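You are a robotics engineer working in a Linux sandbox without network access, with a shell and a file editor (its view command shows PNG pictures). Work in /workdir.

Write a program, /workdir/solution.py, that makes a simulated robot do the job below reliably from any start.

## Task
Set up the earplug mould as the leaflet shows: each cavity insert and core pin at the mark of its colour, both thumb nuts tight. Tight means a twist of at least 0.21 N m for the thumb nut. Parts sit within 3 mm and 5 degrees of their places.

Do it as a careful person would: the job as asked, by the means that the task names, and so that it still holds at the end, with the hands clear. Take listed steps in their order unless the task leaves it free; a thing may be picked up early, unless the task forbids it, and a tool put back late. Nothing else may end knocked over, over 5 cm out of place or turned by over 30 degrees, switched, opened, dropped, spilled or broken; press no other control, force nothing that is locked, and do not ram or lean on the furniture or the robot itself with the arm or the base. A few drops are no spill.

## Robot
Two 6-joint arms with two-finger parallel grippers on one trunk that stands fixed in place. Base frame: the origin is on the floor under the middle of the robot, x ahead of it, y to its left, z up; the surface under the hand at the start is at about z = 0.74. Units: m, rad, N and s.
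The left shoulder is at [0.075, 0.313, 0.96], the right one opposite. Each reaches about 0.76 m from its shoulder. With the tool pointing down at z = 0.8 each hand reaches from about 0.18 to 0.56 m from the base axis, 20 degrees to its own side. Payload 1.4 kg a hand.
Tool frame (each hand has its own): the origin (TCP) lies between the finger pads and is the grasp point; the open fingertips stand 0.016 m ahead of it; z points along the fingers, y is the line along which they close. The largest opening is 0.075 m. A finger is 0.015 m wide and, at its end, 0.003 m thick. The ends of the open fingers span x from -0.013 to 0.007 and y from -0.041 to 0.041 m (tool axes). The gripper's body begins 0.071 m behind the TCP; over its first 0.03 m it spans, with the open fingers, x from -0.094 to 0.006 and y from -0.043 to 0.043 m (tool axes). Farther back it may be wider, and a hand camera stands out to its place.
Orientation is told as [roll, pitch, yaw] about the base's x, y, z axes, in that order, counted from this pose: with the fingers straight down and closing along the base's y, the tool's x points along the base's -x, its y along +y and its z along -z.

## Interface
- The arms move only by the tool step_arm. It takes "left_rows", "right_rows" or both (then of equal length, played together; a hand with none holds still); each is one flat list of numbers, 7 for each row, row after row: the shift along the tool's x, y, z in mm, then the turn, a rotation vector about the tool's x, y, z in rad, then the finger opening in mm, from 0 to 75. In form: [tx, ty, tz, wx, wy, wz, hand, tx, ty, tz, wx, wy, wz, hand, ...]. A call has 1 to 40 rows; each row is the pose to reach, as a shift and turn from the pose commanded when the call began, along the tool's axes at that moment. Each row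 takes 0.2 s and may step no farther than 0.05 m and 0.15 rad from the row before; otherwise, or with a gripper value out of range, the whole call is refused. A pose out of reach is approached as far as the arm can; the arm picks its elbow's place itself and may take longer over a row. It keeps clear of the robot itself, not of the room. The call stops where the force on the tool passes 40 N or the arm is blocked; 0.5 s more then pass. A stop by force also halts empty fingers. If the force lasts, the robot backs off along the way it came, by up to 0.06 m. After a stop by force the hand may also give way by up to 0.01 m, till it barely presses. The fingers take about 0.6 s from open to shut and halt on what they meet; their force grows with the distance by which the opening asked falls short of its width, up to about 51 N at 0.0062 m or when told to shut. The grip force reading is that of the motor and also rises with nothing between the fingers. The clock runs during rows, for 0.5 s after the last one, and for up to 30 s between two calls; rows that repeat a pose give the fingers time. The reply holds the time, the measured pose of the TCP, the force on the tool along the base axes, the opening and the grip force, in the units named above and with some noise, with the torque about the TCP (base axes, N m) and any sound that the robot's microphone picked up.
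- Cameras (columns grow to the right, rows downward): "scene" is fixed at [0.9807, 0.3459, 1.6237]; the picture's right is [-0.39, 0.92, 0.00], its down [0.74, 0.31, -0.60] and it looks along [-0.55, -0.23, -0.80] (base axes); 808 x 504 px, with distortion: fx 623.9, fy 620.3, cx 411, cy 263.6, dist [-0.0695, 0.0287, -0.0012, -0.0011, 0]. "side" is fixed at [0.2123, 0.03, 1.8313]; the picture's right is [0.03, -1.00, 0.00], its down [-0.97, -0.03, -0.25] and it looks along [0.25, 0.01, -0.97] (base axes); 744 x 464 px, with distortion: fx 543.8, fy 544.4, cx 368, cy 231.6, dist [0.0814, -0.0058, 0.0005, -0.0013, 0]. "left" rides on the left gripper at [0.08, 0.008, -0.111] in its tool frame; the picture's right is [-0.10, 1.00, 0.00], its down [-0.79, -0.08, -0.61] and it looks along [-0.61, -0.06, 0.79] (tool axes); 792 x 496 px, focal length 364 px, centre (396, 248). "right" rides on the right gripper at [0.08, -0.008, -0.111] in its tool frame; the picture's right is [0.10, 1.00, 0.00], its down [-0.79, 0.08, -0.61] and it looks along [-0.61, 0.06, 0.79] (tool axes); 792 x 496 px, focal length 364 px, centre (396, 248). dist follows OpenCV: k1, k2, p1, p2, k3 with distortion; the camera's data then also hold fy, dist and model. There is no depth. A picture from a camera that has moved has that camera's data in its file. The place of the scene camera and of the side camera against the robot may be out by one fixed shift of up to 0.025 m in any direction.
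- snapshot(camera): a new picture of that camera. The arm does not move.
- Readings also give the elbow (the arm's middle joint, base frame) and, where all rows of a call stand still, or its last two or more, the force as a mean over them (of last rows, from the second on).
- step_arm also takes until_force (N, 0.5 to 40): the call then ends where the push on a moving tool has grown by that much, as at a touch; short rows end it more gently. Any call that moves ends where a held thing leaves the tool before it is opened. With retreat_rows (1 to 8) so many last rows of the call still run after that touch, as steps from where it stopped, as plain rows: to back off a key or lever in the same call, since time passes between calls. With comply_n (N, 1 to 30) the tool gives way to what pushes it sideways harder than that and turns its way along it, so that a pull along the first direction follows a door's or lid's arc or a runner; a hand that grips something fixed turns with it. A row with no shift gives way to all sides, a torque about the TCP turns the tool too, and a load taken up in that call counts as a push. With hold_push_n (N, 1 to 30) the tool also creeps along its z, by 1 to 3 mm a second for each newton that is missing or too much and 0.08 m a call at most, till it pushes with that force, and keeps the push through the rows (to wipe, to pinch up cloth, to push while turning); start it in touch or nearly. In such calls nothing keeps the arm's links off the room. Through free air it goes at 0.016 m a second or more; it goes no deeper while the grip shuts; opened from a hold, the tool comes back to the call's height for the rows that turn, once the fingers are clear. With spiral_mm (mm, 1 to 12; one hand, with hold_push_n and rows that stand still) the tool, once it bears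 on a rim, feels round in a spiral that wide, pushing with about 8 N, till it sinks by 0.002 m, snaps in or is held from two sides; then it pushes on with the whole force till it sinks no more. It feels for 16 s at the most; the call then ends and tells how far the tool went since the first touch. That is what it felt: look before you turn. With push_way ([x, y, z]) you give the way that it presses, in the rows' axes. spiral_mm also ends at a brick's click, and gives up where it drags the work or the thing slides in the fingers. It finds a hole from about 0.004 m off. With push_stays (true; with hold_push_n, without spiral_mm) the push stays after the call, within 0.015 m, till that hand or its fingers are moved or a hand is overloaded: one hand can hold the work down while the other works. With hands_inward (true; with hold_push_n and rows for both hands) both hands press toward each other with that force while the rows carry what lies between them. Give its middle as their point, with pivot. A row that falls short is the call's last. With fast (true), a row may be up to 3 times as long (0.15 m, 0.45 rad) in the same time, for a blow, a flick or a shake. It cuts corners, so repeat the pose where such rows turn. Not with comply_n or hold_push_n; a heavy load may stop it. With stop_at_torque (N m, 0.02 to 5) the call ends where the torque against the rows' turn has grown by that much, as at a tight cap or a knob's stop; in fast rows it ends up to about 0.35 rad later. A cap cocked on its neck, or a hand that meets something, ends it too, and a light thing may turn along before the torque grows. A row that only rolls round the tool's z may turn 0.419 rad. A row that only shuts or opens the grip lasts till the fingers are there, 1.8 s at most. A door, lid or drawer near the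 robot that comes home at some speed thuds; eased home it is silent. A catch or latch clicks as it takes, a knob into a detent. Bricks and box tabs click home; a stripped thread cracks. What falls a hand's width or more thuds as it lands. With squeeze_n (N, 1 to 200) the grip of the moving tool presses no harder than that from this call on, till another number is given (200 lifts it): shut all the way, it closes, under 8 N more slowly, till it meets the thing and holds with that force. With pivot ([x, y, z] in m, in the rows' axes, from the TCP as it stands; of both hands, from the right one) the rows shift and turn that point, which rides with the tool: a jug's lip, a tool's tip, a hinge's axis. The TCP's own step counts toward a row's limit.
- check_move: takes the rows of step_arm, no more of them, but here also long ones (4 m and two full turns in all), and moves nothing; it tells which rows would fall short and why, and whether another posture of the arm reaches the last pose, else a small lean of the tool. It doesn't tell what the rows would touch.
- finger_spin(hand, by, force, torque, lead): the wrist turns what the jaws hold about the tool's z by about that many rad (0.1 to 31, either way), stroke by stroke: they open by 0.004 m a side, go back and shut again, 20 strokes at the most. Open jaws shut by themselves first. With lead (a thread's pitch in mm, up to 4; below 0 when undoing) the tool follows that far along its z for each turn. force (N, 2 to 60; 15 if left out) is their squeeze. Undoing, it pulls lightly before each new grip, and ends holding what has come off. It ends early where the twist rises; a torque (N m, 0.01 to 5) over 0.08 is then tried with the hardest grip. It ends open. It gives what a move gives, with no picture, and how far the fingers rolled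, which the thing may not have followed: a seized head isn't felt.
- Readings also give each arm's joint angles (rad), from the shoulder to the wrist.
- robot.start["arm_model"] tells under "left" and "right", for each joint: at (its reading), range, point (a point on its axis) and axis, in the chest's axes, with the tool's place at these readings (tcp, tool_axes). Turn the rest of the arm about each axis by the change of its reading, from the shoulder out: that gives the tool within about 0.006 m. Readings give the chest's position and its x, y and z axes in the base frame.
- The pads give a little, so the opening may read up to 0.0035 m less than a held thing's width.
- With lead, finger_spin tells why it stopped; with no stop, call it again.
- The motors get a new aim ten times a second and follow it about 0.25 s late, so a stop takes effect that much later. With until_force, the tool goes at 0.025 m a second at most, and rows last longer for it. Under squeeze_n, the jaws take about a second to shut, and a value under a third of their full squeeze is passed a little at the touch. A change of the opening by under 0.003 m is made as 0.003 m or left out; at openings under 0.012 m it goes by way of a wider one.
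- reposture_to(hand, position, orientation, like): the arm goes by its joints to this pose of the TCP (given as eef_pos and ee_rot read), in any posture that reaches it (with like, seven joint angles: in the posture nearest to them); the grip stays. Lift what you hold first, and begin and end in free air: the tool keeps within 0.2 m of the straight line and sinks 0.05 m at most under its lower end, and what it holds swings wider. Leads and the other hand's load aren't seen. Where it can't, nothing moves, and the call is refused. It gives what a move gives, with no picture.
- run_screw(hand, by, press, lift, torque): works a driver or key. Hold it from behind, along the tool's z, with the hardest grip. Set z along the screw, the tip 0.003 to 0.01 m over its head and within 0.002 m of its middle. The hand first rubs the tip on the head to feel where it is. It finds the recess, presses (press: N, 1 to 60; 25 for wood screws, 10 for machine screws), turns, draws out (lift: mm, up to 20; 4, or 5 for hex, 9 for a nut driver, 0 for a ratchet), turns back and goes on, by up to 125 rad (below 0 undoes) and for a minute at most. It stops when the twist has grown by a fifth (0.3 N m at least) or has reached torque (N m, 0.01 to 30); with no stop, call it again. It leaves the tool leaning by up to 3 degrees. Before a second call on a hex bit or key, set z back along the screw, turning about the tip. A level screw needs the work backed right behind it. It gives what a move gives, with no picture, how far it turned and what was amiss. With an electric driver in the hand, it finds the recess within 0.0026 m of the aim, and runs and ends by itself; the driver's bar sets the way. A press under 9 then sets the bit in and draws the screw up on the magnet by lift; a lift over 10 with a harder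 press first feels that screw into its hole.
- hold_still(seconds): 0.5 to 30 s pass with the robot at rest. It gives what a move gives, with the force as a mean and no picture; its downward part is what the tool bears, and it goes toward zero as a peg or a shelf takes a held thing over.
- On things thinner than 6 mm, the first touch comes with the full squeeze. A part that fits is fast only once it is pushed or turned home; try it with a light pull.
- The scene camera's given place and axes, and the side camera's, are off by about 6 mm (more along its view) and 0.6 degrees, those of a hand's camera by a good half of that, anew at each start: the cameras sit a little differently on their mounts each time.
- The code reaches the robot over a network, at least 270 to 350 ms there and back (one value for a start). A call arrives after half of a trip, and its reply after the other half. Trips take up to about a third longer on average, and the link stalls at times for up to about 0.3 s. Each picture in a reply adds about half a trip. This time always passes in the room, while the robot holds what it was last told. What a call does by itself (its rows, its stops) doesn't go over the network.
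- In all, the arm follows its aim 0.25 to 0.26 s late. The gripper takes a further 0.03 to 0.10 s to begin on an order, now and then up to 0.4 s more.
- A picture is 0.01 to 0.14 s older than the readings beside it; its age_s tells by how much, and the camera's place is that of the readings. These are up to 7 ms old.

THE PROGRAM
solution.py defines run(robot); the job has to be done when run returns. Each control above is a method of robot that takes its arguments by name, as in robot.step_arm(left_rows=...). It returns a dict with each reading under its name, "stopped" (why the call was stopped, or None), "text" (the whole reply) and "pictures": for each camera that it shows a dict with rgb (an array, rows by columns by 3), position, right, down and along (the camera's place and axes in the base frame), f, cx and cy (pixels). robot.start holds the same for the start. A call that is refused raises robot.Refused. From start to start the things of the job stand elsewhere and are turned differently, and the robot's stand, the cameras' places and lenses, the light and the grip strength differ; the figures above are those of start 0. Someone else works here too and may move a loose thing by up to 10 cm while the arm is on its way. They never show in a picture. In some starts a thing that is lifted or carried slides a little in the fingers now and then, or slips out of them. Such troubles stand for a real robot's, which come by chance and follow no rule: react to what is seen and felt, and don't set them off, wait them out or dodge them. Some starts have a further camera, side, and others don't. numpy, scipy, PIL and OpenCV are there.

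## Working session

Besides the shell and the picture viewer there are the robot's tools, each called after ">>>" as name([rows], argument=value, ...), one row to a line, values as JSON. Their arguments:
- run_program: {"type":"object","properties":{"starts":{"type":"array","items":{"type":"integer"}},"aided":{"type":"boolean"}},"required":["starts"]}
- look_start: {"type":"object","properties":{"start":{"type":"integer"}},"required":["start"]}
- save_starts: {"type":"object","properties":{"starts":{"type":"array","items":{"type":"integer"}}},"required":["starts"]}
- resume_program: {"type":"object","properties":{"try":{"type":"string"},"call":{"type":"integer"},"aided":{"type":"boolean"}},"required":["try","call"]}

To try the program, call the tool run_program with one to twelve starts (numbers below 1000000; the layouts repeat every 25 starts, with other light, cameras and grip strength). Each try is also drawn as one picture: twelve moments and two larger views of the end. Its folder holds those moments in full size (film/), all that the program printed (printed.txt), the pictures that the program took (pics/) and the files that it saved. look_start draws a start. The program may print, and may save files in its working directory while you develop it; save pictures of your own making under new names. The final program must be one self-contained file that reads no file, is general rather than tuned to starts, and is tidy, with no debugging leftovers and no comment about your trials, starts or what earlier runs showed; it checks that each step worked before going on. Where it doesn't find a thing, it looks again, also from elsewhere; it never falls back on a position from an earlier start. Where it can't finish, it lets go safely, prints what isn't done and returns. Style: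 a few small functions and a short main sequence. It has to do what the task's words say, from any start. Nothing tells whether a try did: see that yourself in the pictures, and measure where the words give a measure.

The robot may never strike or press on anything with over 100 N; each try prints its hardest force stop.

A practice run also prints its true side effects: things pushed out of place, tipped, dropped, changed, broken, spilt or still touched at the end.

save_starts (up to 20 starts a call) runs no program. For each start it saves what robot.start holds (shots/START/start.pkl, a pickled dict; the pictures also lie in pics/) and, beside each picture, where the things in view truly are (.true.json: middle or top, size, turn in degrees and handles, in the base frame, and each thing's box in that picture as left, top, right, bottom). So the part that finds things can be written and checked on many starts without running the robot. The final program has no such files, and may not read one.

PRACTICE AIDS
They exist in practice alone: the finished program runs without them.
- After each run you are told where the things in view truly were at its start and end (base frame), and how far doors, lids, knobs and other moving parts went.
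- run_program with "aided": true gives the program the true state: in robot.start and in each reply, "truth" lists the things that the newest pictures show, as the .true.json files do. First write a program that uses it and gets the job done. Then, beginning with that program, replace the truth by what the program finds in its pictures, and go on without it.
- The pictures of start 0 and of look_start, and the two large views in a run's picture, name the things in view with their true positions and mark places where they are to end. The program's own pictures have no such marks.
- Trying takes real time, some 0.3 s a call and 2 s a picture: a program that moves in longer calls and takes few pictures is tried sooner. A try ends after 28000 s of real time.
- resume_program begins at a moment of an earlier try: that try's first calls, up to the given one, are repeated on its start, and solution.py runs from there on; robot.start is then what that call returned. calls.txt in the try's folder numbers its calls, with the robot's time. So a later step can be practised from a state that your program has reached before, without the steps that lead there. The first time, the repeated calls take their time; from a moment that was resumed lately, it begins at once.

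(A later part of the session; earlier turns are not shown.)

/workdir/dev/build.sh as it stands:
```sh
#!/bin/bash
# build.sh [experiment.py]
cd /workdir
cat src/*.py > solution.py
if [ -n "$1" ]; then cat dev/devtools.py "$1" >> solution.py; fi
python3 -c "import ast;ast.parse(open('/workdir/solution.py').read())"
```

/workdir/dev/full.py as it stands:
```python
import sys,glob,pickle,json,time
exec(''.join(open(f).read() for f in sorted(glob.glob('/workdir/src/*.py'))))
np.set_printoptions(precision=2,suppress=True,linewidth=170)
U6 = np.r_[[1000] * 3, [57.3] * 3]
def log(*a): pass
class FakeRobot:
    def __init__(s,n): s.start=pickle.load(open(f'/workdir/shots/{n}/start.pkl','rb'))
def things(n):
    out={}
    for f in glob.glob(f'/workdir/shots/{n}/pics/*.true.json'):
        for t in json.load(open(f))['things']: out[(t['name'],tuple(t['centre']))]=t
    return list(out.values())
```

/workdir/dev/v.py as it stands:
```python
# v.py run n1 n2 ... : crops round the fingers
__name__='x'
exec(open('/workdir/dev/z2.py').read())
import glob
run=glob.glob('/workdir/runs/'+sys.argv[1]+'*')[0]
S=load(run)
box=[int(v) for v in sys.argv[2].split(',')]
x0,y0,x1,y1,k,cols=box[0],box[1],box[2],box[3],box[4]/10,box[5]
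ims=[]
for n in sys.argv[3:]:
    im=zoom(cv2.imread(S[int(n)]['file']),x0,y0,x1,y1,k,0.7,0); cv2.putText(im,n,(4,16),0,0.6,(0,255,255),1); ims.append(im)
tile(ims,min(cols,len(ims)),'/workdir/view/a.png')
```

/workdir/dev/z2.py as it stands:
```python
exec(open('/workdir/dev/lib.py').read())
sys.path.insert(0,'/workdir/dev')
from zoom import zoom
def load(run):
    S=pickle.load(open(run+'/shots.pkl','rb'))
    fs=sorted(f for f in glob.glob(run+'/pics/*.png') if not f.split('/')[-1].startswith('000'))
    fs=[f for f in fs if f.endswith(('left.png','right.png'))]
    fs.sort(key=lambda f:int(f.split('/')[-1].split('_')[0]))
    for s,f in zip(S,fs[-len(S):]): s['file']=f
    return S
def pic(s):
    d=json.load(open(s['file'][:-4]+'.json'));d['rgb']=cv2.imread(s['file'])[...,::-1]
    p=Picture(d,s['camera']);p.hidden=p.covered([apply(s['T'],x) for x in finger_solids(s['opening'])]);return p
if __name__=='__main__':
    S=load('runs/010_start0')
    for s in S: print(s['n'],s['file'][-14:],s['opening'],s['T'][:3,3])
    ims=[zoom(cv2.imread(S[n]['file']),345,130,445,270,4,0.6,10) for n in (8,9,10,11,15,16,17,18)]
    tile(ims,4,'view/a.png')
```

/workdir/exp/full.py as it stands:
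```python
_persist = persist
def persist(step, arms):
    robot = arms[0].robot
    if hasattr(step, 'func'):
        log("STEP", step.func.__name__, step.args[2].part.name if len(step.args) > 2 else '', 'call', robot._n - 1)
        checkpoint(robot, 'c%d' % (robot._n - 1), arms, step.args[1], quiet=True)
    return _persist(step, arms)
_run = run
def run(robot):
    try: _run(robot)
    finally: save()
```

```bash
cd /workdir; grep -v "track\|held\|twist\|seek\|learn" runs/052_start59/log.txt | cut -c1-190 | head -190
```

```text
[-1] STEP fit_nut thumb nut call 0
[0]    blob 873 0.9 [358.73 -98.32 756.6   -0.    -0.    -1.  ]
[0]   plan thumb nut [358.73 -98.32 756.6 ] [-0. -0. -1.] clear 0.9 turn -50 slant 150 [-0.48  0.14 -0.87]
[3]    blob 72 0 False
[4]    blob 215 0 False
[4]    blob 97 0 False
[4]    blob 77 0 False
[4]    blob 4777 0 False
[4]    blob 106 0 False
[4]    blob 192 0.0 [ 409.73 -646.05  758.08    0.      0.     -1.  ]
[4]    blob 125 0 False
[4]    blob 65 0 False
[4]    blob 1047 0 False
[6]    blob 746 0.78 [358.69 -96.63 757.25  -0.    -0.    -1.  ]
[6]    blob 106 0 False
[6]    blob 77 0 False
[7]    blob 95 0 False
[7]    blob 85 0 False
[7]    blob 77 0 False
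[7]    blob 62 0 False
[7]    blob 307 0 False
[8]    blob 76 0 False
[8]    blob 337 0 False
[9]    blob 653 0.87 [371.18 -89.51 753.08  -0.     0.    -1.  ]
[9]   plan thumb nut [371.18 -89.51 753.08] [-0.  0. -1.] clear 0.8 turn 50 slant -165 [ 0.26 -0.   -0.97]
[10]    blob 206 0 False
[10]    blob 86 0 False
[12]    blob 555 0.96 [372.79 -92.06 757.57  -0.     0.    -1.  ]
[12]    blob 81 0 False
[12]    blob 371 0 False
[12]   plan thumb nut [372.79 -92.06 757.57] [-0.  0. -1.] clear -1.2 turn 50 slant -170 [ 0.17 -0.   -0.98]
[13]    blob 771 0 False
[13]    blob 97 0 False
[14]    blob 76 0 False
[15]    blob 82 0 False
[16]    blob 229 0.7 [369.81 -93.78 749.     0.83  -0.06   0.56]
[16]    blob 96 0 False
[16]    blob 91 0 False
[16]    blob 64 0 False
[17]    blob 76 0 False
[17]    blob 63 0 False
[17]    blob 61 0 False
[18]    blob 1003 0.93 [373.55 -93.34 756.48  -0.     0.    -1.  ]
[18]    blob 82 0 False
[18]    blob 60 0 False
[18]    blob 60 0 False
[18]    blob 434 0 False
[18]    blob 135 0.0 [ 446.33 -599.4   747.11    0.29   -0.28    0.91]
[18]    blob 311 0 False
[18]    blob 785 0 False
[18]   plan thumb nut [373.55 -93.34 756.48] [-0.  0. -1.] clear 0.3 turn 50 slant -170 [ 0.17 -0.   -0.98]
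[19]    blob 767 0 False
[19]    blob 99 0 False
[19] TROUBLE the thumb nut is not to be seen within reach
[22]  seated [6.11 0.42]
[23]    blob 768 0.89 [358.58 -97.88 757.47   0.    -0.    -1.  ]
[23]   plan thumb nut [358.58 -97.88 757.47] [ 0. -0. -1.] clear 4.2 turn -70 slant 145 [-0.46  0.34 -0.82]
[24]    blob 146 0 False
[26]    blob 1299 0.93 [358.57 -96.54 758.68   0.     0.    -1.  ]
[26]    blob 88 0 False
[26]    blob 94 0 False
[26]    blob 72 0 False
[26]   plan thumb nut [358.57 -96.54 758.68] [ 0.  0. -1.] clear 3.9 turn -70 slant 145 [-0.46  0.34 -0.82]
[27]    blob 190 0 False
[27]    blob 68 0 False
[28]    blob 122 0 False
[28]    blob 949 0 False
[28]    blob 4015 0 False
[28]    blob 93 0 False
[28]    blob 383 0 False
[28]    blob 91 0 False
[29]    blob 133 0 False
[30]    blob 788 0.66 [351.23 -95.34 753.7    0.86  -0.01   0.51]
[30]    blob 88 0 False
[30]    blob 64 0 False
[31]    blob 68 0 False
[31]    blob 63 0 False
[31]    blob 262 0 False
[32]    blob 89 0 False
[32]    blob 67 0 False
[32]    blob 73 0 False
[32]    blob 426 0 False
[33]    blob 612 0.83 [371.52 -90.4  751.17   0.     0.    -1.  ]
[33]   plan thumb nut [371.52 -90.4  751.17] [ 0.  0. -1.] clear 2.0 turn 25 slant -165 [ 0.23 -0.11 -0.97]
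[34]    blob 491 0 False
[34]    blob 148 0 False
[34]    blob 148 0 False
[34]    blob 136 0 False
[36]    blob 520 0.91 [372.62 -94.1  755.83  -0.     0.    -1.  ]
[36]    blob 395 0 False
[36]   plan thumb nut [372.62 -94.1  755.83] [-0.  0. -1.] clear 0.5 turn 50 slant -160 [ 0.34 -0.01 -0.94]
[40]    blob 96 0 False
[40]    blob 70 0 False
[41]    blob 72 0 False
[41]    blob 67 0 False
[42]    blob 818 0.87 [373.97 -93.32 756.9    0.     0.    -1.  ]
[42]    blob 68 0 False
[42]    blob 76 0 False
[42]    blob 300 0 False
[42]    blob 659 0 False
[42]   plan thumb nut [373.97 -93.32 756.9 ] [ 0.  0. -1.] clear -1.4 turn 50 slant -170 [ 0.17 -0.   -0.98]
[43]    blob 860 0 False
[43]    blob 99 0 False
[43] TROUBLE the thumb nut is not to be seen within reach
[46]  seated [1.51 0.41]
[47]    blob 1079 0.93 [358.23 -99.22 756.14   0.    -0.    -1.  ]
[47]   plan thumb nut [358.23 -99.22 756.14] [ 0. -0. -1.] clear 0.9 turn -50 slant 150 [-0.48  0.14 -0.87]
[48]    blob 147 0 False
[48]    blob 66 0 False
[50]    blob 1177 0.91 [358.31 -98.4  759.53   0.     0.    -1.  ]
[50]   plan thumb nut [358.31 -98.4  759.53] [ 0.  0. -1.] clear 2.0 turn -50 slant 155 [-0.41  0.12 -0.91]
[51]    blob 71 0 False
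[51]    blob 281 0 False
[52]    blob 3672 0 False
[52]    blob 130 0 False
[52]    blob 79 0 False
[52]    blob 389 0 False
[53]    blob 241 0 False
[54]    blob 588 0.68 [347.77 -99.13 755.37   0.89  -0.04   0.46]
[54]    blob 88 0 False
[54]    blob 68 0 False
[54]    blob 75 0 False
[55]    blob 74 0 False
[55]    blob 60 0 False
[55]    blob 302 0.68 [ 452.16 -658.61  755.82    0.43    0.78    0.45]
[55]    blob 203 0 False
[55]    blob 73 0 False
[55]    blob 122 0 False
[55]    blob 108 0 False
[57]    blob 623 0.87 [372.5  -90.06 752.39  -0.     0.    -1.  ]
[57]   plan thumb nut [372.5  -90.06 752.39] [-0.  0. -1.] clear 0.1 turn 50 slant -165 [ 0.26 -0.   -0.97]
[58]    blob 265 0 False
[58]    blob 84 0 False
[59]    blob 1277 0.92 [372.21 -90.54 755.83  -0.     0.    -1.  ]
[59]   plan thumb nut [372.21 -90.54 755.83] [-0.  0. -1.] clear 3.8 turn 90 slant 165 [-0.2  -0.16 -0.97]
[60]    blob 1859 1.07 [369.67 -97.78 755.81  -0.     0.    -1.  ]
[61]   near thumb nut [368.33 -99.29 755.48] [ 0.  0. -1.] 0.91
[62]   near thumb nut [368.21 -99.23 755.43] [-0.  0. -1.] 0.96
[63]   near thumb nut [ 365.6  -101.    754.53] [ 0.  0. -1.] 0.95
[63]   gripped 0.0157
[63] TROUBLE the fingers missed the thumb nut
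[66]  seated [1.56 0.55]
[67]    blob 1097 0.86 [ 354.01 -103.57  757.6    -0.      0.     -1.  ]
[67]   plan thumb nut [ 354.01 -103.57  757.6 ] [-0.  0. -1.] clear 0.0 turn -50 slant 160 [-0.33  0.1  -0.94]
[68]    blob 1437 0.98 [ 351.99 -101.41  758.17    0.     -0.     -1.  ]
[69]   near thumb nut [ 352.4  -101.    758.52] [ 0. -0. -1.] 0.88
[70]   near thumb nut [ 352.29 -100.89  758.41] [ 0. -0. -1.] 0.83
[71]   near thumb nut [ 352.37 -100.52  758.44] [-0.   -0.01 -1.  ] 0.85
[71]   gripped 0.0266
[73]   put down [ 300.   -390.    764.47] [ 0.   -0.71 -0.71] [ 0.   -0.9  -0.43]
[74]    blob 2232 0.91 [ 308.53 -420.21  755.08   -0.     -0.01   -1.  ]
[74]   plan thumb nut [ 308.53 -420.21  755.08] [-0.   -0.01 -1.  ] clear 4.3 turn -70 slant 145 [ 0.06  0.57 -0.82]
[75]    blob 1540 0.95 [ 306.19 -417.83  757.84   -0.     -0.01   -1.  ]
[76]   near thumb nut [ 306.22 -418.19  757.94] [-0.01 -0.01 -1.  ] 0.84
[77]   near thumb nut [ 306.17 -417.7   757.65] [-0.01 -0.01 -1.  ] 0.85
[78]   near thumb nut [ 306.66 -417.85  757.65] [-0.01 -0.01 -1.  ] 0.83
[78]   gripped 0.0262
[79]    loose 0.77 0.77
[79]    loose 0.77 0.77
[80]   put down [ 300.   -390.    763.84] [ 0.   -0.71 -0.71] [-0.   -0.99 -0.16]
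[81]    blob 3356 0.84 [ 309.48 -390.56  753.54   -0.06   -1.      0.  ]
[81]    blob 78 0 False
[81]   plan thumb nut [ 309.48 -390.56  753.54] [-0.06 -1.    0.  ] clear 7.1 turn -74 slant 65 [ 0.03  0.42 -0.91]
[82]    blob 1428 0.81 [ 306.94 -389.86  755.1    -0.05   -1.      0.02]
[83]   near thumb nut [ 307.02 -390.47  752.76] [-0.05 -1.    0.02] 0.81
[84]   near thumb nut [ 307.32 -390.28  752.61] [-0.05 -1.    0.02] 0.85
[85]   near thumb nut [ 307.57 -390.39  752.6 ] [-0.05 -1.    0.02] 0.74
[85]   gripped 0.0262
[87]    loose 0.75 0.76
[87]    loose 0.75 0.69
[87]   put down [ 300.   -390.    762.79] [ 0.   -0.71 -0.71] [ 0.   -0.33  0.94]
[88]    blob 3410 0.98 [ 296.86 -394.18  738.71    0.      0.      1.  ]
[88]   plan thumb nut [ 296.86 -394.18  738.71] [0. 0. 1.] clear 50.2 turn -70 slant 0 [ 0.  0. -1.]
[89]    blob 2453 0.95 [ 295.59 -392.99  740.77    0.      0.      1.  ]
[90]   near thumb nut [ 296.26 -394.13  738.94] [ 0. -0.  1.] 0.87
[91]   near thumb nut [ 296.43 -393.66  739.35] [ 0.   -0.01  1.  ] 0.86
[92]   near thumb nut [ 296.29 -393.35  739.04] [ 0.01 -0.02  1.  ] 0.84
[92]   gripped 0.0262
[93]   place clear 0.013121811353252261 turn -20.00034365809161 view 162 slant 0.7684158247848922
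[95]   at [ 2.9   1.15 23.93]
[96]   at [-0.89 -3.07  7.62]
[97]   at [ 0.45 -1.26  3.68]
[97]    trim 8 [0.09 0.03 0.  ]
[98]   at [-0.24  0.59 -4.99]
[98]   touch -4.99241805027195
[98]    down -0.4329121123567122 -0.7869938606916921
[99]   at [ 0.67  0.22 -0.48]
[100]  seated [6.26 1.93]
[101]  seated [7.81 1.82]
[102]  seated [7.66 1.43]
```

View /workdir/runs/052_start59/film.png

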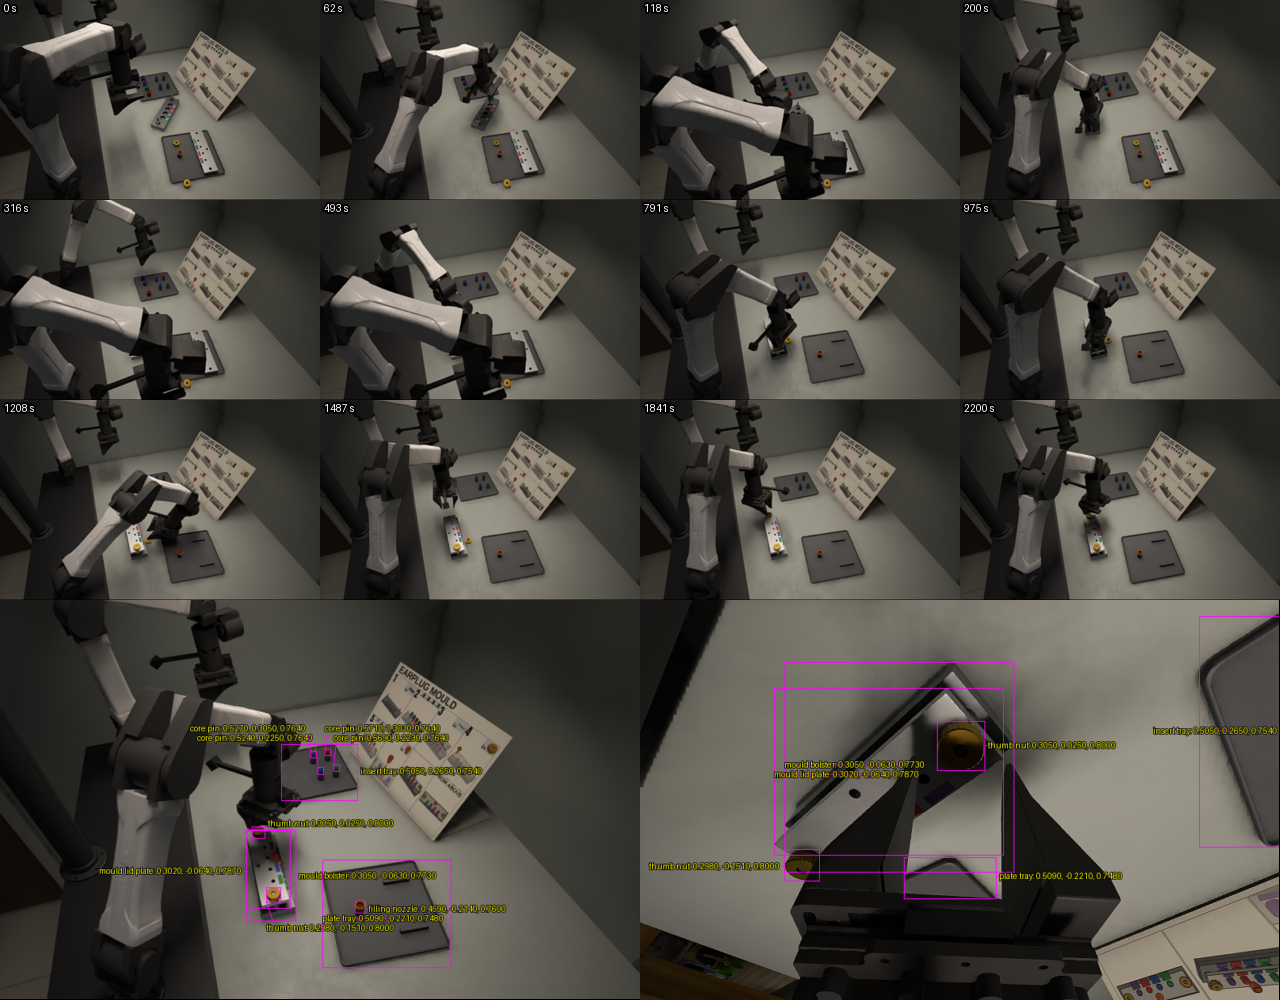

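```bash
cd /workdir; python3 dev/v.py 052_start59 150,0,650,330,8,3 1 10 13 24 27 34 48 58 63
```

```text
(no output)
```

View /workdir/view/a.png

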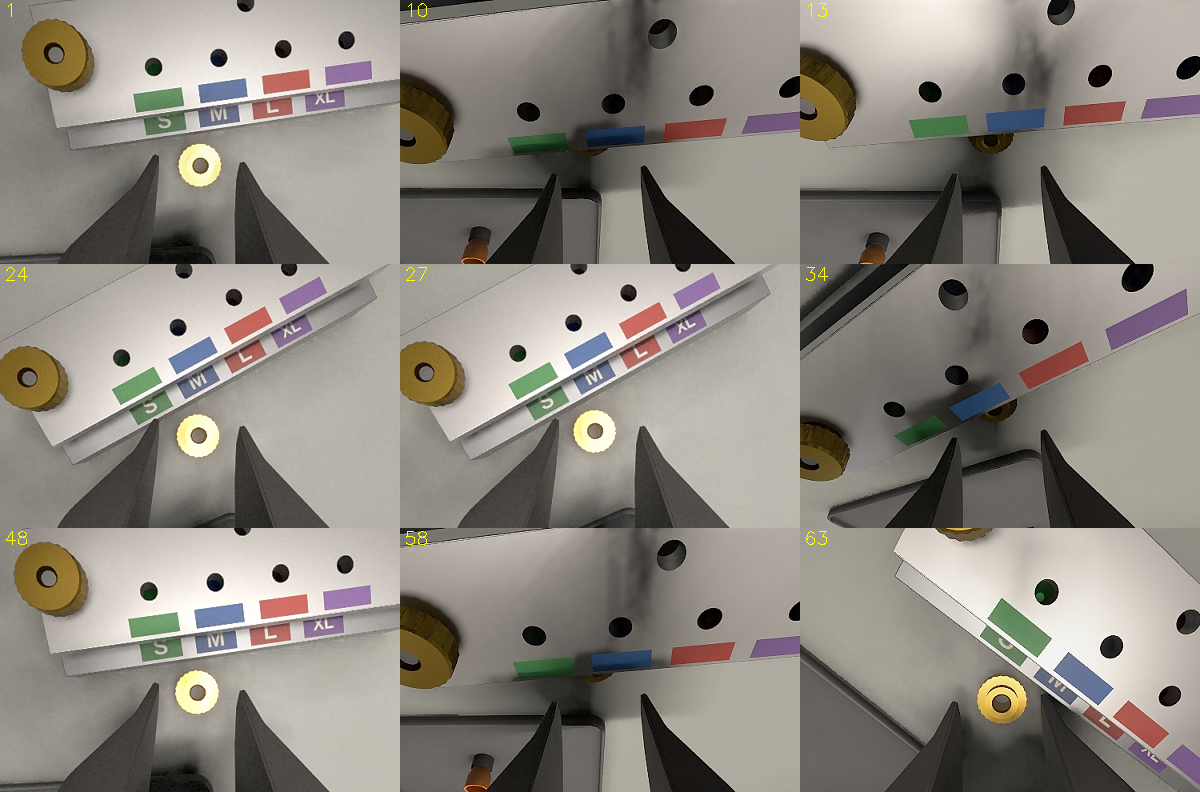

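```bash
cd /workdir; for d in runs/04[568]_start*; do awk -v d=$(basename $d) '/STEP/{s=$3" "$4" "$5} /STOP lost|TROUBLE/{ if ($0 !~ /fell short|blocked/) print d, s, substr($0,1,110)}' $d/log.txt; done | head -70; dev/build.sh exp/full.py
```

```text
045_start36 fit_part blue insert [38] TROUBLE the left arm stopped in row 6 (left hand): the held thing left the tool; the commanded pose is no
045_start36 fit_part blue insert [38] STOP lost its load 0.0 [0.46 0.35 0.87] []
045_start36 fit_nut thumb nut [122] TROUBLE the right arm stopped in row 7 (right hand): the held thing left the tool; the commanded pose is
045_start36 fit_nut thumb nut [122] STOP lost its load 0.0 [ 0.4  -0.26  0.79] []
045_start41 fit_part blue insert [40] TROUBLE the left arm stopped in row 6 (left hand): the held thing left the tool; the commanded pose is no
045_start41 fit_part blue insert [40] STOP lost its load 0.0 [0.46 0.39 0.87] []
045_start41 fit_part blue insert [44] TROUBLE the blue insert is not between the fingers
045_start41 fit_part blue insert [50] TROUBLE the blue insert is not between the fingers
046_start46 fit_nut thumb nut [114] TROUBLE the thumb nut is not on its stud
046_start54 fit_nut thumb nut [97] TROUBLE the right arm stopped in row 8 (right hand): the held thing left the tool; the commanded pose is 
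046_start54 fit_nut thumb nut [97] STOP lost its load 0.0 [ 0.42 -0.09  0.87] []
046_start54 fit_nut thumb nut [147] TROUBLE the thumb nut is not on its stud
046_start67 fit_nut thumb nut [141] TROUBLE the thumb nut is not on its stud
048_start55 fit_lid lid call [79] TROUBLE the right arm stopped in row 9 (right hand): the held thing left the tool; the commanded pose is 
048_start55 fit_lid lid call [79] STOP lost its load 0.0 [ 0.57 -0.26  0.8 ] []
```

>>> run_program(starts=[62,63,64,65,66,68,69,70])

```text
start 62: the program ran to its end; ended at 1878 s after 951 calls; force stops 0; side effects: none; picture: runs/053_start62/film.png
truly, at the start (base frame, m): mould bolster middle [0.535, -0.005, 0.773], turned 25.0 degrees; cavity insert middle [0.457, 0.237, 0.758], turned -94.0 degrees; core pin middle [0.576, 0.213, 0.764], turned -94.0 degrees; cavity insert middle [0.464, 0.333, 0.758], turned -94.0 degrees; core pin middle [0.531, 0.216, 0.764], turned -94.0 degrees; cavity insert middle [0.454, 0.189, 0.758], turned -94.0 degrees; core pin middle [0.581, 0.293, 0.764], turned -94.0 degrees; cavity insert middle [0.461, 0.285, 0.758], turned -94.0 degrees; core pin middle [0.537, 0.296, 0.764], turned -94.0 degrees; mould lid plate middle [0.563, -0.214, 0.761], turned -87.0 degrees; filling nozzle middle [0.463, -0.219, 0.76], turned -87.0 degrees; thumb nut middle [0.46, -0.159, 0.752], turned -87.0 degrees; thumb nut middle [0.472, -0.368, 0.748], turned 169.0 degrees; plate tray middle [0.513, -0.217, 0.748], turned -87.0 degrees; insert tray middle [0.514, 0.257, 0.754], turned -94.0 degrees; leaflet middle [0.768, -0.073, 0.873], turned -90.0 degrees
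truly, at the end (base frame, m): mould bolster middle [0.314, -0.052, 0.773], turned 77.0 degrees; cavity insert middle [0.305, -0.099, 0.768], turned -70.0 degrees; core pin middle [0.305, -0.099, 0.788], turned 152.0 degrees; cavity insert middle [0.313, -0.068, 0.768], turned -67.0 degrees; core pin middle [0.313, -0.067, 0.788], turned -39.0 degrees; cavity insert middle [0.32, -0.037, 0.768], turned -159.0 degrees; core pin middle [0.319, -0.036, 0.788], turned 113.0 degrees; cavity insert middle [0.327, -0.005, 0.768], turned 157.0 degrees; core pin middle [0.327, -0.006, 0.788], turned 156.0 degrees; mould lid plate middle [0.31, -0.051, 0.787], turned 77.0 degrees; filling nozzle middle [0.294, -0.047, 0.798], turned 10.0 degrees; thumb nut middle [0.29, -0.137, 0.8], turned -139.0 degrees; thumb nut middle [0.33, 0.035, 0.8], turned -176.0 degrees; insert tray middle [0.514, 0.257, 0.754], turned -94.0 degrees; plate tray middle [0.513, -0.217, 0.748], turned -87.0 degrees
thumb nut tight: the wrist reads 0.59 N m
thumb nut tight: the wrist reads 0.48 N m
the mould is set up

start 63: the program ran to its end; ended at 1864 s after 948 calls; force stops 0; side effects: none; picture: runs/053_start63/film.png
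truly, at the start (base frame, m): mould bolster middle [0.53, -0.05, 0.773], turned 165.0 degrees; cavity insert middle [0.455, 0.142, 0.758], turned -96.0 degrees; core pin middle [0.573, 0.114, 0.764], turned -96.0 degrees; cavity insert middle [0.464, 0.238, 0.758], turned -96.0 degrees; core pin middle [0.528, 0.119, 0.764], turned -96.0 degrees; cavity insert middle [0.45, 0.094, 0.758], turned -96.0 degrees; core pin middle [0.58, 0.194, 0.764], turned -96.0 degrees; cavity insert middle [0.459, 0.19, 0.758], turned -96.0 degrees; core pin middle [0.536, 0.198, 0.764], turned -96.0 degrees; mould lid plate middle [0.563, -0.311, 0.761], turned -86.0 degrees; filling nozzle middle [0.463, -0.317, 0.76], turned -86.0 degrees; thumb nut middle [0.459, -0.257, 0.752], turned -86.0 degrees; thumb nut middle [0.484, -0.436, 0.75], turned 123.0 degrees; plate tray middle [0.513, -0.314, 0.748], turned -86.0 degrees; insert tray middle [0.512, 0.161, 0.754], turned -96.0 degrees
truly, at the end (base frame, m): mould bolster middle [0.389, -0.114, 0.773], turned -155.0 degrees; cavity insert middle [0.432, -0.092, 0.768], turned -151.0 degrees; core pin middle [0.431, -0.092, 0.788], turned -84.0 degrees; cavity insert middle [0.403, -0.105, 0.768], turned -98.0 degrees; core pin middle [0.403, -0.105, 0.788], turned -165.0 degrees; cavity insert middle [0.374, -0.119, 0.768], turned -52.0 degrees; core pin middle [0.374, -0.119, 0.788], turned 163.0 degrees; cavity insert middle [0.345, -0.133, 0.768], turned 155.0 degrees; core pin middle [0.345, -0.133, 0.788], turned -150.0 degrees; mould lid plate middle [0.391, -0.118, 0.787], turned -154.0 degrees; filling nozzle middle [0.398, -0.133, 0.798], turned 23.0 degrees; thumb nut middle [0.47, -0.08, 0.8], turned -52.0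 degrees; thumb nut middle [0.311, -0.155, 0.8], turned -172.0 degrees; plate tray middle [0.513, -0.313, 0.748], turned -86.0 degrees; insert tray middle [0.512, 0.161, 0.754], turned -96.0 degrees
thumb nut tight: the wrist reads 0.47 N m
thumb nut tight: the wrist reads 0.48 N m
the mould is set up

start 64: the program ran to its end; ended at 1950 s after 955 calls; force stops 0; side effects: none; picture: runs/053_start64/film.png
truly, at the start (base frame, m): mould bolster middle [0.556, 0.039, 0.773], turned 168.0 degrees; cavity insert middle [0.449, 0.288, 0.758], turned -90.0 degrees; core pin middle [0.569, 0.272, 0.764], turned -90.0 degrees; cavity insert middle [0.45, 0.384, 0.758], turned -90.0 degrees; core pin middle [0.524, 0.272, 0.764], turned -90.0 degrees; cavity insert middle [0.449, 0.24, 0.758], turned -90.0 degrees; core pin middle [0.57, 0.352, 0.764], turned -90.0 degrees; cavity insert middle [0.45, 0.336, 0.758], turned -90.0 degrees; core pin middle [0.525, 0.352, 0.764], turned -90.0 degrees; mould lid plate middle [0.567, -0.151, 0.761], turned -89.0 degrees; filling nozzle middle [0.467, -0.153, 0.76], turned -89.0 degrees; thumb nut middle [0.465, -0.093, 0.752], turned -89.0 degrees; thumb nut middle [0.383, -0.296, 0.748], turned -172.0 degrees; plate tray middle [0.517, -0.152, 0.748], turned -89.0 degrees; insert tray middle [0.504, 0.312, 0.754], turned -90.0 degrees
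truly, at the end (base frame, m): mould bolster middle [0.319, -0.052, 0.773], turned -110.0 degrees; cavity insert middle [0.334, -0.006, 0.768], turned -137.0 degrees; core pin middle [0.334, -0.006, 0.788], turned -114.0 degrees; cavity insert middle [0.323, -0.036, 0.768], turned 174.0 degrees; core pin middle [0.323, -0.036, 0.788], turned 161.0 degrees; cavity insert middle [0.312, -0.066, 0.768], turned -158.0 degrees; core pin middle [0.312, -0.067, 0.788], turned -124.0 degrees; cavity insert middle [0.301, -0.097, 0.768], turned -174.0 degrees; core pin middle [0.301, -0.097, 0.788], turned 133.0 degrees; mould lid plate middle [0.323, -0.053, 0.787], turned -110.0 degrees; filling nozzle middle [0.339, -0.059, 0.798], turned -135.0 degrees; thumb nut middle [0.293, -0.136, 0.8], turned -126.0 degrees; thumb nut middle [0.352, 0.03, 0.8], turned -178.0 degrees; insert tray middle [0.505, 0.312, 0.754], turned -90.0 degrees; plate tray middle [0.522, -0.158, 0.748], turned -87.0 degrees
thumb nut tight: the wrist reads 0.45 N m
thumb nut tight: the wrist reads 0.46 N m
the mould is set up

start 65: the program ran to its end; ended at 2268 s after 1109 calls; force stops 0; side effects: none; picture: runs/053_start65/film.png
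truly, at the start (base frame, m): mould bolster middle [0.545, 0.064, 0.773], turned 32.0 degrees; cavity insert middle [0.445, 0.251, 0.758], turned -89.0 degrees; core pin middle [0.566, 0.237, 0.764], turned -89.0 degrees; cavity insert middle [0.443, 0.347, 0.758], turned -89.0 degrees; core pin middle [0.521, 0.236, 0.764], turned -89.0 degrees; cavity insert middle [0.447, 0.203, 0.758], turned -89.0 degrees; core pin middle [0.564, 0.317, 0.764], turned -89.0 degrees; cavity insert middle [0.444, 0.299, 0.758], turned -89.0 degrees; core pin middle [0.519, 0.316, 0.764], turned -89.0 degrees; mould lid plate middle [0.57, -0.215, 0.761], turned -90.0 degrees; filling nozzle middle [0.47, -0.215, 0.76], turned -90.0 degrees; thumb nut middle [0.47, -0.155, 0.752], turned -90.0 degrees; thumb nut middle [0.475, -0.294, 0.752], turned 29.0 degrees; insert tray middle [0.5, 0.276, 0.754], turned -89.0 degrees; plate tray middle [0.52, -0.215, 0.748], turned -90.0 degrees
truly, at the end (base frame, m): mould bolster middle [0.309, -0.051, 0.773], turned 89.0 degrees; cavity insert middle [0.311, -0.1, 0.768], turned -165.0 degrees; core pin middle [0.311, -0.1, 0.788], turned 148.0 degrees; cavity insert middle [0.312, -0.068, 0.768], turned 177.0 degrees; core pin middle [0.311, -0.068, 0.788], turned 159.0 degrees; cavity insert middle [0.312, -0.036, 0.768], turned 177.0 degrees; core pin middle [0.312, -0.036, 0.788], turned 171.0 degrees; cavity insert middle [0.312, -0.003, 0.768], turned 166.0 degrees; core pin middle [0.312, -0.004, 0.788], turned 175.0 degrees; mould lid plate middle [0.305, -0.052, 0.787], turned 89.0 degrees; filling nozzle middle [0.288, -0.051, 0.798], turned 14.0 degrees; thumb nut middle [0.306, 0.037, 0.8], turned -94.0 degrees;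 thumb nut middle [0.304, -0.139, 0.8], turned 28.0 degrees; insert tray middle [0.489, 0.302, 0.754], turned -98.0 degrees; plate tray middle [0.52, -0.215, 0.748], turned -90.0 degrees
trouble: the lid does not go down over the studs
thumb nut tight: the wrist reads 0.51 N m
thumb nut tight: the wrist reads 0.45 N m
trouble: the nozzle does not go in
the mould is set up

start 66: the program ran to its end; ended at 1922 s after 970 calls; force stops 0; side effects: none; picture: runs/053_start66/film.png
truly, at the start (base frame, m): mould bolster middle [0.547, 0.083, 0.773], turned -60.0 degrees; cavity insert middle [0.449, 0.312, 0.758], turned -93.0 degrees; core pin middle [0.567, 0.289, 0.764], turned -93.0 degrees; cavity insert middle [0.454, 0.407, 0.758], turned -93.0 degrees; core pin middle [0.523, 0.291, 0.764], turned -93.0 degrees; cavity insert middle [0.446, 0.264, 0.758], turned -93.0 degrees; core pin middle [0.572, 0.369, 0.764], turned -93.0 degrees; cavity insert middle [0.451, 0.359, 0.758], turned -93.0 degrees; core pin middle [0.527, 0.371, 0.764], turned -93.0 degrees; mould lid plate middle [0.57, -0.165, 0.761], turned -90.0 degrees; filling nozzle middle [0.47, -0.165, 0.76], turned -90.0 degrees; thumb nut middle [0.47, -0.105, 0.752], turned -90.0 degrees; thumb nut middle [0.451, -0.322, 0.748], turned -14.0 degrees; insert tray middle [0.505, 0.332, 0.754], turned -93.0 degrees; plate tray middle [0.52, -0.165, 0.748], turned -90.0 degrees
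truly, at the end (base frame, m): mould bolster middle [0.323, -0.047, 0.773], turned 83.0 degrees; cavity insert middle [0.319, -0.095, 0.768], turned -114.0 degrees; core pin middle [0.319, -0.096, 0.788], turned 140.0 degrees; cavity insert middle [0.323, -0.064, 0.768], turned 166.0 degrees; core pin middle [0.324, -0.064, 0.788], turned 133.0 degrees; cavity insert middle [0.327, -0.032, 0.768], turned 150.0 degrees; core pin middle [0.327, -0.032, 0.788], turned 168.0 degrees; cavity insert middle [0.331, 0.0, 0.768], turned 159.0 degrees; core pin middle [0.332, 0.0, 0.788], turned 159.0 degrees; mould lid plate middle [0.319, -0.047, 0.787], turned 83.0 degrees; filling nozzle middle [0.302, -0.045, 0.798], turned 9.0 degrees; thumb nut middle [0.33, 0.041, 0.8], turned -90.0 degrees; thumb nut middle [0.308, -0.134, 0.8], turned -35.0 degrees; insert tray middle [0.505, 0.333, 0.754], turned -93.0 degrees; plate tray middle [0.52, -0.165, 0.748], turned -90.0 degrees
trouble: the left arm fell short
thumb nut tight: the wrist reads 0.48 N m
thumb nut tight: the wrist reads 0.45 N m
the mould is set up

start 68: the program ran to its end; ended at 1869 s after 941 calls; force stops 0; side effects: none; picture: runs/053_start68/film.png
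truly, at the start (base frame, m): mould bolster middle [0.506, 0.028, 0.773], turned -179.0 degrees; cavity insert middle [0.457, 0.251, 0.758], turned -94.0 degrees; core pin middle [0.576, 0.227, 0.764], turned -94.0 degrees; cavity insert middle [0.464, 0.347, 0.758], turned -94.0 degrees; core pin middle [0.531, 0.23, 0.764], turned -94.0 degrees; cavity insert middle [0.454, 0.203, 0.758], turned -94.0 degrees; core pin middle [0.581, 0.307, 0.764], turned -94.0 degrees; cavity insert middle [0.461, 0.299, 0.758], turned -94.0 degrees; core pin middle [0.537, 0.31, 0.764], turned -94.0 degrees; mould lid plate middle [0.532, -0.19, 0.761], turned -90.0 degrees; filling nozzle middle [0.432, -0.19, 0.76], turned -90.0 degrees; thumb nut middle [0.432, -0.13, 0.752], turned -90.0 degrees; thumb nut middle [0.485, -0.369, 0.748], turned -22.0 degrees; plate tray middle [0.482, -0.19, 0.748], turned -90.0 degrees; insert tray middle [0.514, 0.271, 0.754], turned -94.0 degrees
truly, at the end (base frame, m): mould bolster middle [0.322, -0.055, 0.773], turned -108.0 degrees; cavity insert middle [0.335, -0.008, 0.768], turned -124.0 degrees; core pin middle [0.335, -0.009, 0.788], turned -93.0 degrees; cavity insert middle [0.325, -0.039, 0.768], turned 136.0 degrees; core pin middle [0.325, -0.039, 0.788], turned 163.0 degrees; cavity insert middle [0.316, -0.07, 0.768], turned -156.0 degrees; core pin middle [0.315, -0.07, 0.788], turned 138.0 degrees; cavity insert middle [0.306, -0.1, 0.768], turned -53.0 degrees; core pin middle [0.306, -0.101, 0.788], turned -175.0 degrees; mould lid plate middle [0.326, -0.056, 0.787], turned -107.0 degrees; filling nozzle middle [0.342, -0.061, 0.798], turned -125.0 degrees; thumb nut middle [0.352, 0.028, 0.8], turned 179.0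 degrees; thumb nut middle [0.299, -0.14, 0.8], turned -29.0 degrees; insert tray middle [0.514, 0.271, 0.754], turned -94.0 degrees; plate tray middle [0.482, -0.19, 0.748], turned -90.0 degrees
trouble: the left arm stopped in row 2 (left hand): the arm was blocked; the commanded pose is now the measured one
thumb nut tight: the wrist reads 0.49 N m
thumb nut tight: the wrist reads 0.53 N m
the mould is set up

start 69: the program ran to its end; ended at 1842 s after 921 calls; force stops 0; side effects: none; picture: runs/053_start69/film.png
truly, at the start (base frame, m): mould bolster middle [0.549, 0.036, 0.773], turned 3.0 degrees; cavity insert middle [0.459, 0.326, 0.758], turned -96.0 degrees; core pin middle [0.577, 0.298, 0.764], turned -96.0 degrees; cavity insert middle [0.469, 0.422, 0.758], turned -96.0 degrees; core pin middle [0.532, 0.303, 0.764], turned -96.0 degrees; cavity insert middle [0.454, 0.278, 0.758], turned -96.0 degrees; core pin middle [0.585, 0.378, 0.764], turned -96.0 degrees; cavity insert middle [0.464, 0.374, 0.758], turned -96.0 degrees; core pin middle [0.54, 0.382, 0.764], turned -96.0 degrees; mould lid plate middle [0.57, -0.165, 0.761], turned -90.0 degrees; filling nozzle middle [0.47, -0.165, 0.76], turned -90.0 degrees; thumb nut middle [0.47, -0.105, 0.752], turned -90.0 degrees; thumb nut middle [0.485, -0.326, 0.748], turned -43.0 degrees; plate tray middle [0.52, -0.165, 0.748], turned -90.0 degrees; insert tray middle [0.516, 0.344, 0.754], turned -96.0 degrees
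truly, at the end (base frame, m): mould bolster middle [0.325, -0.051, 0.773], turned 78.0 degrees; cavity insert middle [0.317, -0.098, 0.768], turned -158.0 degrees; core pin middle [0.317, -0.099, 0.788], turned -124.0 degrees; cavity insert middle [0.324, -0.067, 0.768], turned -77.0 degrees; core pin middle [0.324, -0.067, 0.788], turned -63.0 degrees; cavity insert middle [0.331, -0.036, 0.768], turned 136.0 degrees; core pin middle [0.331, -0.036, 0.788], turned 154.0 degrees; cavity insert middle [0.337, -0.005, 0.768], turned 135.0 degrees; core pin middle [0.337, -0.005, 0.788], turned -53.0 degrees; mould lid plate middle [0.321, -0.05, 0.787], turned 78.0 degrees; filling nozzle middle [0.305, -0.047, 0.798], turned 9.0 degrees; thumb nut middle [0.34, 0.036, 0.8], turned -108.0 degrees; thumb nut middle [0.302, -0.136, 0.8], turned -51.0 degrees; insert tray middle [0.516, 0.344, 0.754], turned -96.0 degrees; plate tray middle [0.52, -0.165, 0.748], turned -90.0 degrees
thumb nut tight: the wrist reads 0.51 N m
thumb nut tight: the wrist reads 0.50 N m
the mould is set up

start 70: the program ran to its end; ended at 1922 s after 959 calls; force stops 0; side effects: none; picture: runs/053_start70/film.png
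truly, at the start (base frame, m): mould bolster middle [0.473, -0.006, 0.773], turned -175.0 degrees; cavity insert middle [0.464, 0.201, 0.758], turned -88.0 degrees; core pin middle [0.584, 0.189, 0.764], turned -88.0 degrees; cavity insert middle [0.461, 0.297, 0.758], turned -88.0 degrees; core pin middle [0.539, 0.187, 0.764], turned -88.0 degrees; cavity insert middle [0.465, 0.153, 0.758], turned -88.0 degrees; core pin middle [0.582, 0.269, 0.764], turned -88.0 degrees; cavity insert middle [0.462, 0.249, 0.758], turned -88.0 degrees; core pin middle [0.537, 0.267, 0.764], turned -88.0 degrees; mould lid plate middle [0.541, -0.244, 0.761], turned -91.0 degrees; filling nozzle middle [0.441, -0.242, 0.76], turned -91.0 degrees; thumb nut middle [0.442, -0.182, 0.752], turned -91.0 degrees; thumb nut middle [0.43, -0.324, 0.752], turned 9.0 degrees; plate tray middle [0.491, -0.243, 0.748], turned -91.0 degrees; insert tray middle [0.518, 0.227, 0.754], turned -88.0 degrees
truly, at the end (base frame, m): mould bolster middle [0.331, -0.051, 0.773], turned -103.0 degrees; cavity insert middle [0.34, -0.004, 0.768], turned -34.0 degrees; core pin middle [0.34, -0.004, 0.788], turned -96.0 degrees; cavity insert middle [0.333, -0.035, 0.768], turned 159.0 degrees; core pin middle [0.333, -0.035, 0.788], turned -38.0 degrees; cavity insert middle [0.325, -0.066, 0.768], turned -147.0 degrees; core pin middle [0.326, -0.066, 0.788], turned -119.0 degrees; cavity insert middle [0.318, -0.097, 0.768], turned -167.0 degrees; core pin middle [0.318, -0.098, 0.788], turned 148.0 degrees; mould lid plate middle [0.335, -0.052, 0.787], turned -103.0 degrees; filling nozzle middle [0.351, -0.055, 0.798], turned -119.0 degrees; thumb nut middle [0.355, 0.034, 0.8], turned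 -111.0 degrees; thumb nut middle [0.314, -0.137, 0.8], turned -8.0 degrees; plate tray middle [0.491, -0.243, 0.748], turned -91.0 degrees; insert tray middle [0.518, 0.227, 0.754], turned -88.0 degrees
trouble: the right arm stopped in row 2 (right hand): the arm was blocked; the commanded pose is now the measured one
thumb nut tight: the wrist reads 0.45 N m
thumb nut tight: the wrist reads 0.45 N m
the mould is set up
```

```bash
cd /workdir; L=runs/053_start65/log.txt; grep -n "STEP\|TROUBLE" $L | cut -c1-100; awk '/STEP fit_lid/,/STEP fit_nut/' $L | cut -c1-150 | head -120
```

```text
1:[-1] STEP calibrate  call 0
7:[8] STEP calibrate  call 15
13:[15] STEP bring_near  call 28
49:[27] STEP fit_part green insert call 103
87:[40] STEP fit_part blue insert call 137
127:[53] STEP fit_part red insert call 173
166:[66] STEP fit_part purple insert call 211
205:[79] STEP fit_lid lid call 245
281:[90] TROUBLE the lid does not go down over the studs
295:[93] STEP fit_nut thumb nut call 366
489:[121] STEP fit_nut thumb nut call 601
673:[148] STEP fit_part green pin call 830
710:[163] STEP fit_part blue pin call 875
744:[177] STEP fit_part red pin call 910
787:[190] STEP fit_part purple pin call 947
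825:[203] STEP fit_part nozzle call 984
922:[226] TROUBLE the nozzle does not go in
[79] STEP fit_lid lid call 245
[80]    learn 11 1.1 [-0.05  0.32 -0.57  0.31  0.18 -0.69] [ -0.07   1.14   3.89  20.14  15.08 -45.43]
[81] lid [ 565.16 -221.21  762.85] -90.43316436483272 [0.   0.01 1.  ] [0. 0. 0.]
[82]   near lid [ 564.36 -218.95  762.4 ] [0.01 0.   1.  ] 1.0
[83]   near lid [ 564.72 -219.46  762.1 ] [0.01 0.   1.  ] 1.0
[83]   gripped 0.056
[84]    held [ 0.1   0.4  -0.36 -0.07 -0.08 -0.01] 0.99
[85]    held [ 0.01  0.01  0.02  0.02  0.02 -0.01] 0.81
[86]    loose 0.34 0.75
[86]    loose 0.75 0.76
[86]    held [ 0.04 -0.03  3.89  0.09 -0.54 -0.1 ] 0.75
[86]    learn 12 0.9 [ 2.23  1.35 -2.28 -1.32  0.48  0.91] [ -0.11   0.99   8.06  24.58  20.98 -38.96]
[87]    loose 0.77 0.77
[87]    loose 0.77 0.77
[87]    held [-0.03 -0.    0.08  0.06 -0.08 -0.01] 0.77
[87]    track [-0.13 -0.06 -0.82  0.01  0.25  0.06] 0.92 192
[87]   at [ 1.18 43.39 37.76]
[87]    trim 3 [0.05 0.02 0.11]
[87]    seek [-2.12  1.51 -8.47] 1.5
[87]    down 7.405877941406076 6.849650796810311
[87]    down 6.849650796810311 6.771318988317114
[87]    down 6.771318988317114 6.389986121702128
[87]    down 6.389986121702128 6.238049884950615
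[87]    down 6.238049884950615 5.895371751510295
[87]    down 5.895371751510295 5.844181780378273
[87]    down 5.844181780378273 5.907568490138335
[87]    down 5.907568490138335 5.890367265512578
[87]    down 5.890367265512578 5.744127838470697
[87]    down 5.744127838470697 5.863441248727175
[88]    loose 0.78 0.78
[88]    loose 0.78 0.78
[88]    held [-0.04 -0.01  0.05  0.08  0.17 -0.  ] 0.78
[88]    track [ 0.35  0.02  0.73  0.09 -0.13 -0.09] 0.92 199
[88]   at [ 0.42 47.29 33.94]
[88]    trim 4 [0.07 0.14 0.  ]
[88]    seek [-1.51  1.31 -7.45] 1.5
[88]    down 6.6685359263763955 5.618556224589934
[88]    down 5.618556224589934 5.542786384555576
[88]    down 5.542786384555576 5.5216518169103335
[88]    down 5.5216518169103335 5.266229028556661
[88]    down 5.266229028556661 5.25464179350698
[88]    down 5.25464179350698 5.150464789110319
[88]    down 5.150464789110319 5.119890371856003
[88]    down 5.119890371856003 5.119788349511354
[88]    down 5.119788349511354 4.838894134499772
[88]    down 4.838894134499772 4.8692209331581
[89]    held [-0.01  0.01 -0.    0.08  0.15 -0.01] 0.83
[89]    track [ 0.19  0.56  0.24 -0.02 -0.03  0.07] 0.93 203
[89]   at [-0.54 47.63 35.13]
[89]    trim 3 [0.25 0.1  0.08]
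[89]    seek [-2.4   1.78 -7.82] 1.5
[89]    down 6.375622691963158 5.779597936959549
[89]    down 5.779597936959549 5.710763304438496
[89]    down 5.710763304438496 5.637402167718589
[89]    down 5.637402167718589 5.353421911550395
[89]    down 5.353421911550395 5.353421911550395
[89]    down 5.353421911550395 5.169063011108376
[89]    down 5.169063011108376 5.135052810425942
[89]    down 5.135052810425942 5.144735684016438
[89]    down 5.144735684016438 5.031977701008567
[89]    down 5.031977701008567 4.534555969455599
[90]    held [ 0.01 -0.   -0.05  0.02  0.22 -0.01] 0.81
[90]    track [-0.07 -0.56 -0.21  0.    0.04 -0.05] 0.94 199
[90]   at [-0.5  45.72 35.61]
[90]    trim 5 [0.16 0.08 0.02]
[90]    seek [-1.1   0.76 -5.24] 1.5
[90]    down 6.5645144945556675 6.015720358277431
[90]    down 6.015720358277431 5.915561373056391
[90]    down 5.915561373056391 5.794409507066389
[90]    down 5.794409507066389 5.323788794471874
[90]    down 5.323788794471874 5.101213026307422
[90]    down 5.101213026307422 5.053932211811874
[90]    down 5.053932211811874 5.0117549638092544
[90]    down 5.0117549638092544 4.9976337810928095
[90]    down 4.9976337810928095 4.9815479403471645
[90]    down 4.9815479403471645 4.937942472663346
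[90] TROUBLE the lid does not go down over the studs
[91]    held [-0.03 -0.02  0.06  0.11  0.25 -0.02] 0.81
[91]    learn 13 0.9 [ 1.53  1.5  -0.51 -0.25 -0.55 -0.16] [ -0.07   0.9    9.38  23.96  22.1  -36.85]
[92]    held [ 0.02  0.01 -0.04 -0.04  0.03 -0.  ] 0.8
[92]    track [-0.02  0.22 -0.77  0.03  0.17  0.04] 0.92 196
[92]   at [-0.72 44.4  37.22]
[92]    trim 3 [0.06 0.07 0.15]
[92]    seek [-0.99  0.92 -4.63] 1.5
[92]    down -0.701216217378807 -1.128103477961509
[92]    down -1.128103477961509 -2.00368211594518
[92]    down -2.00368211594518 -2.0022635892470615
[93]    track [-0.34 -0.01 -0.02 -0.03 -0.09 -0.29] 0.0 19
[93]    track [-0.34 -0.01 -0.02 -0.03 -0.09 -0.29] 0.0 19
[93]  seated [-0.89  1.99]
[93] STEP fit_nut thumb nut call 366
```

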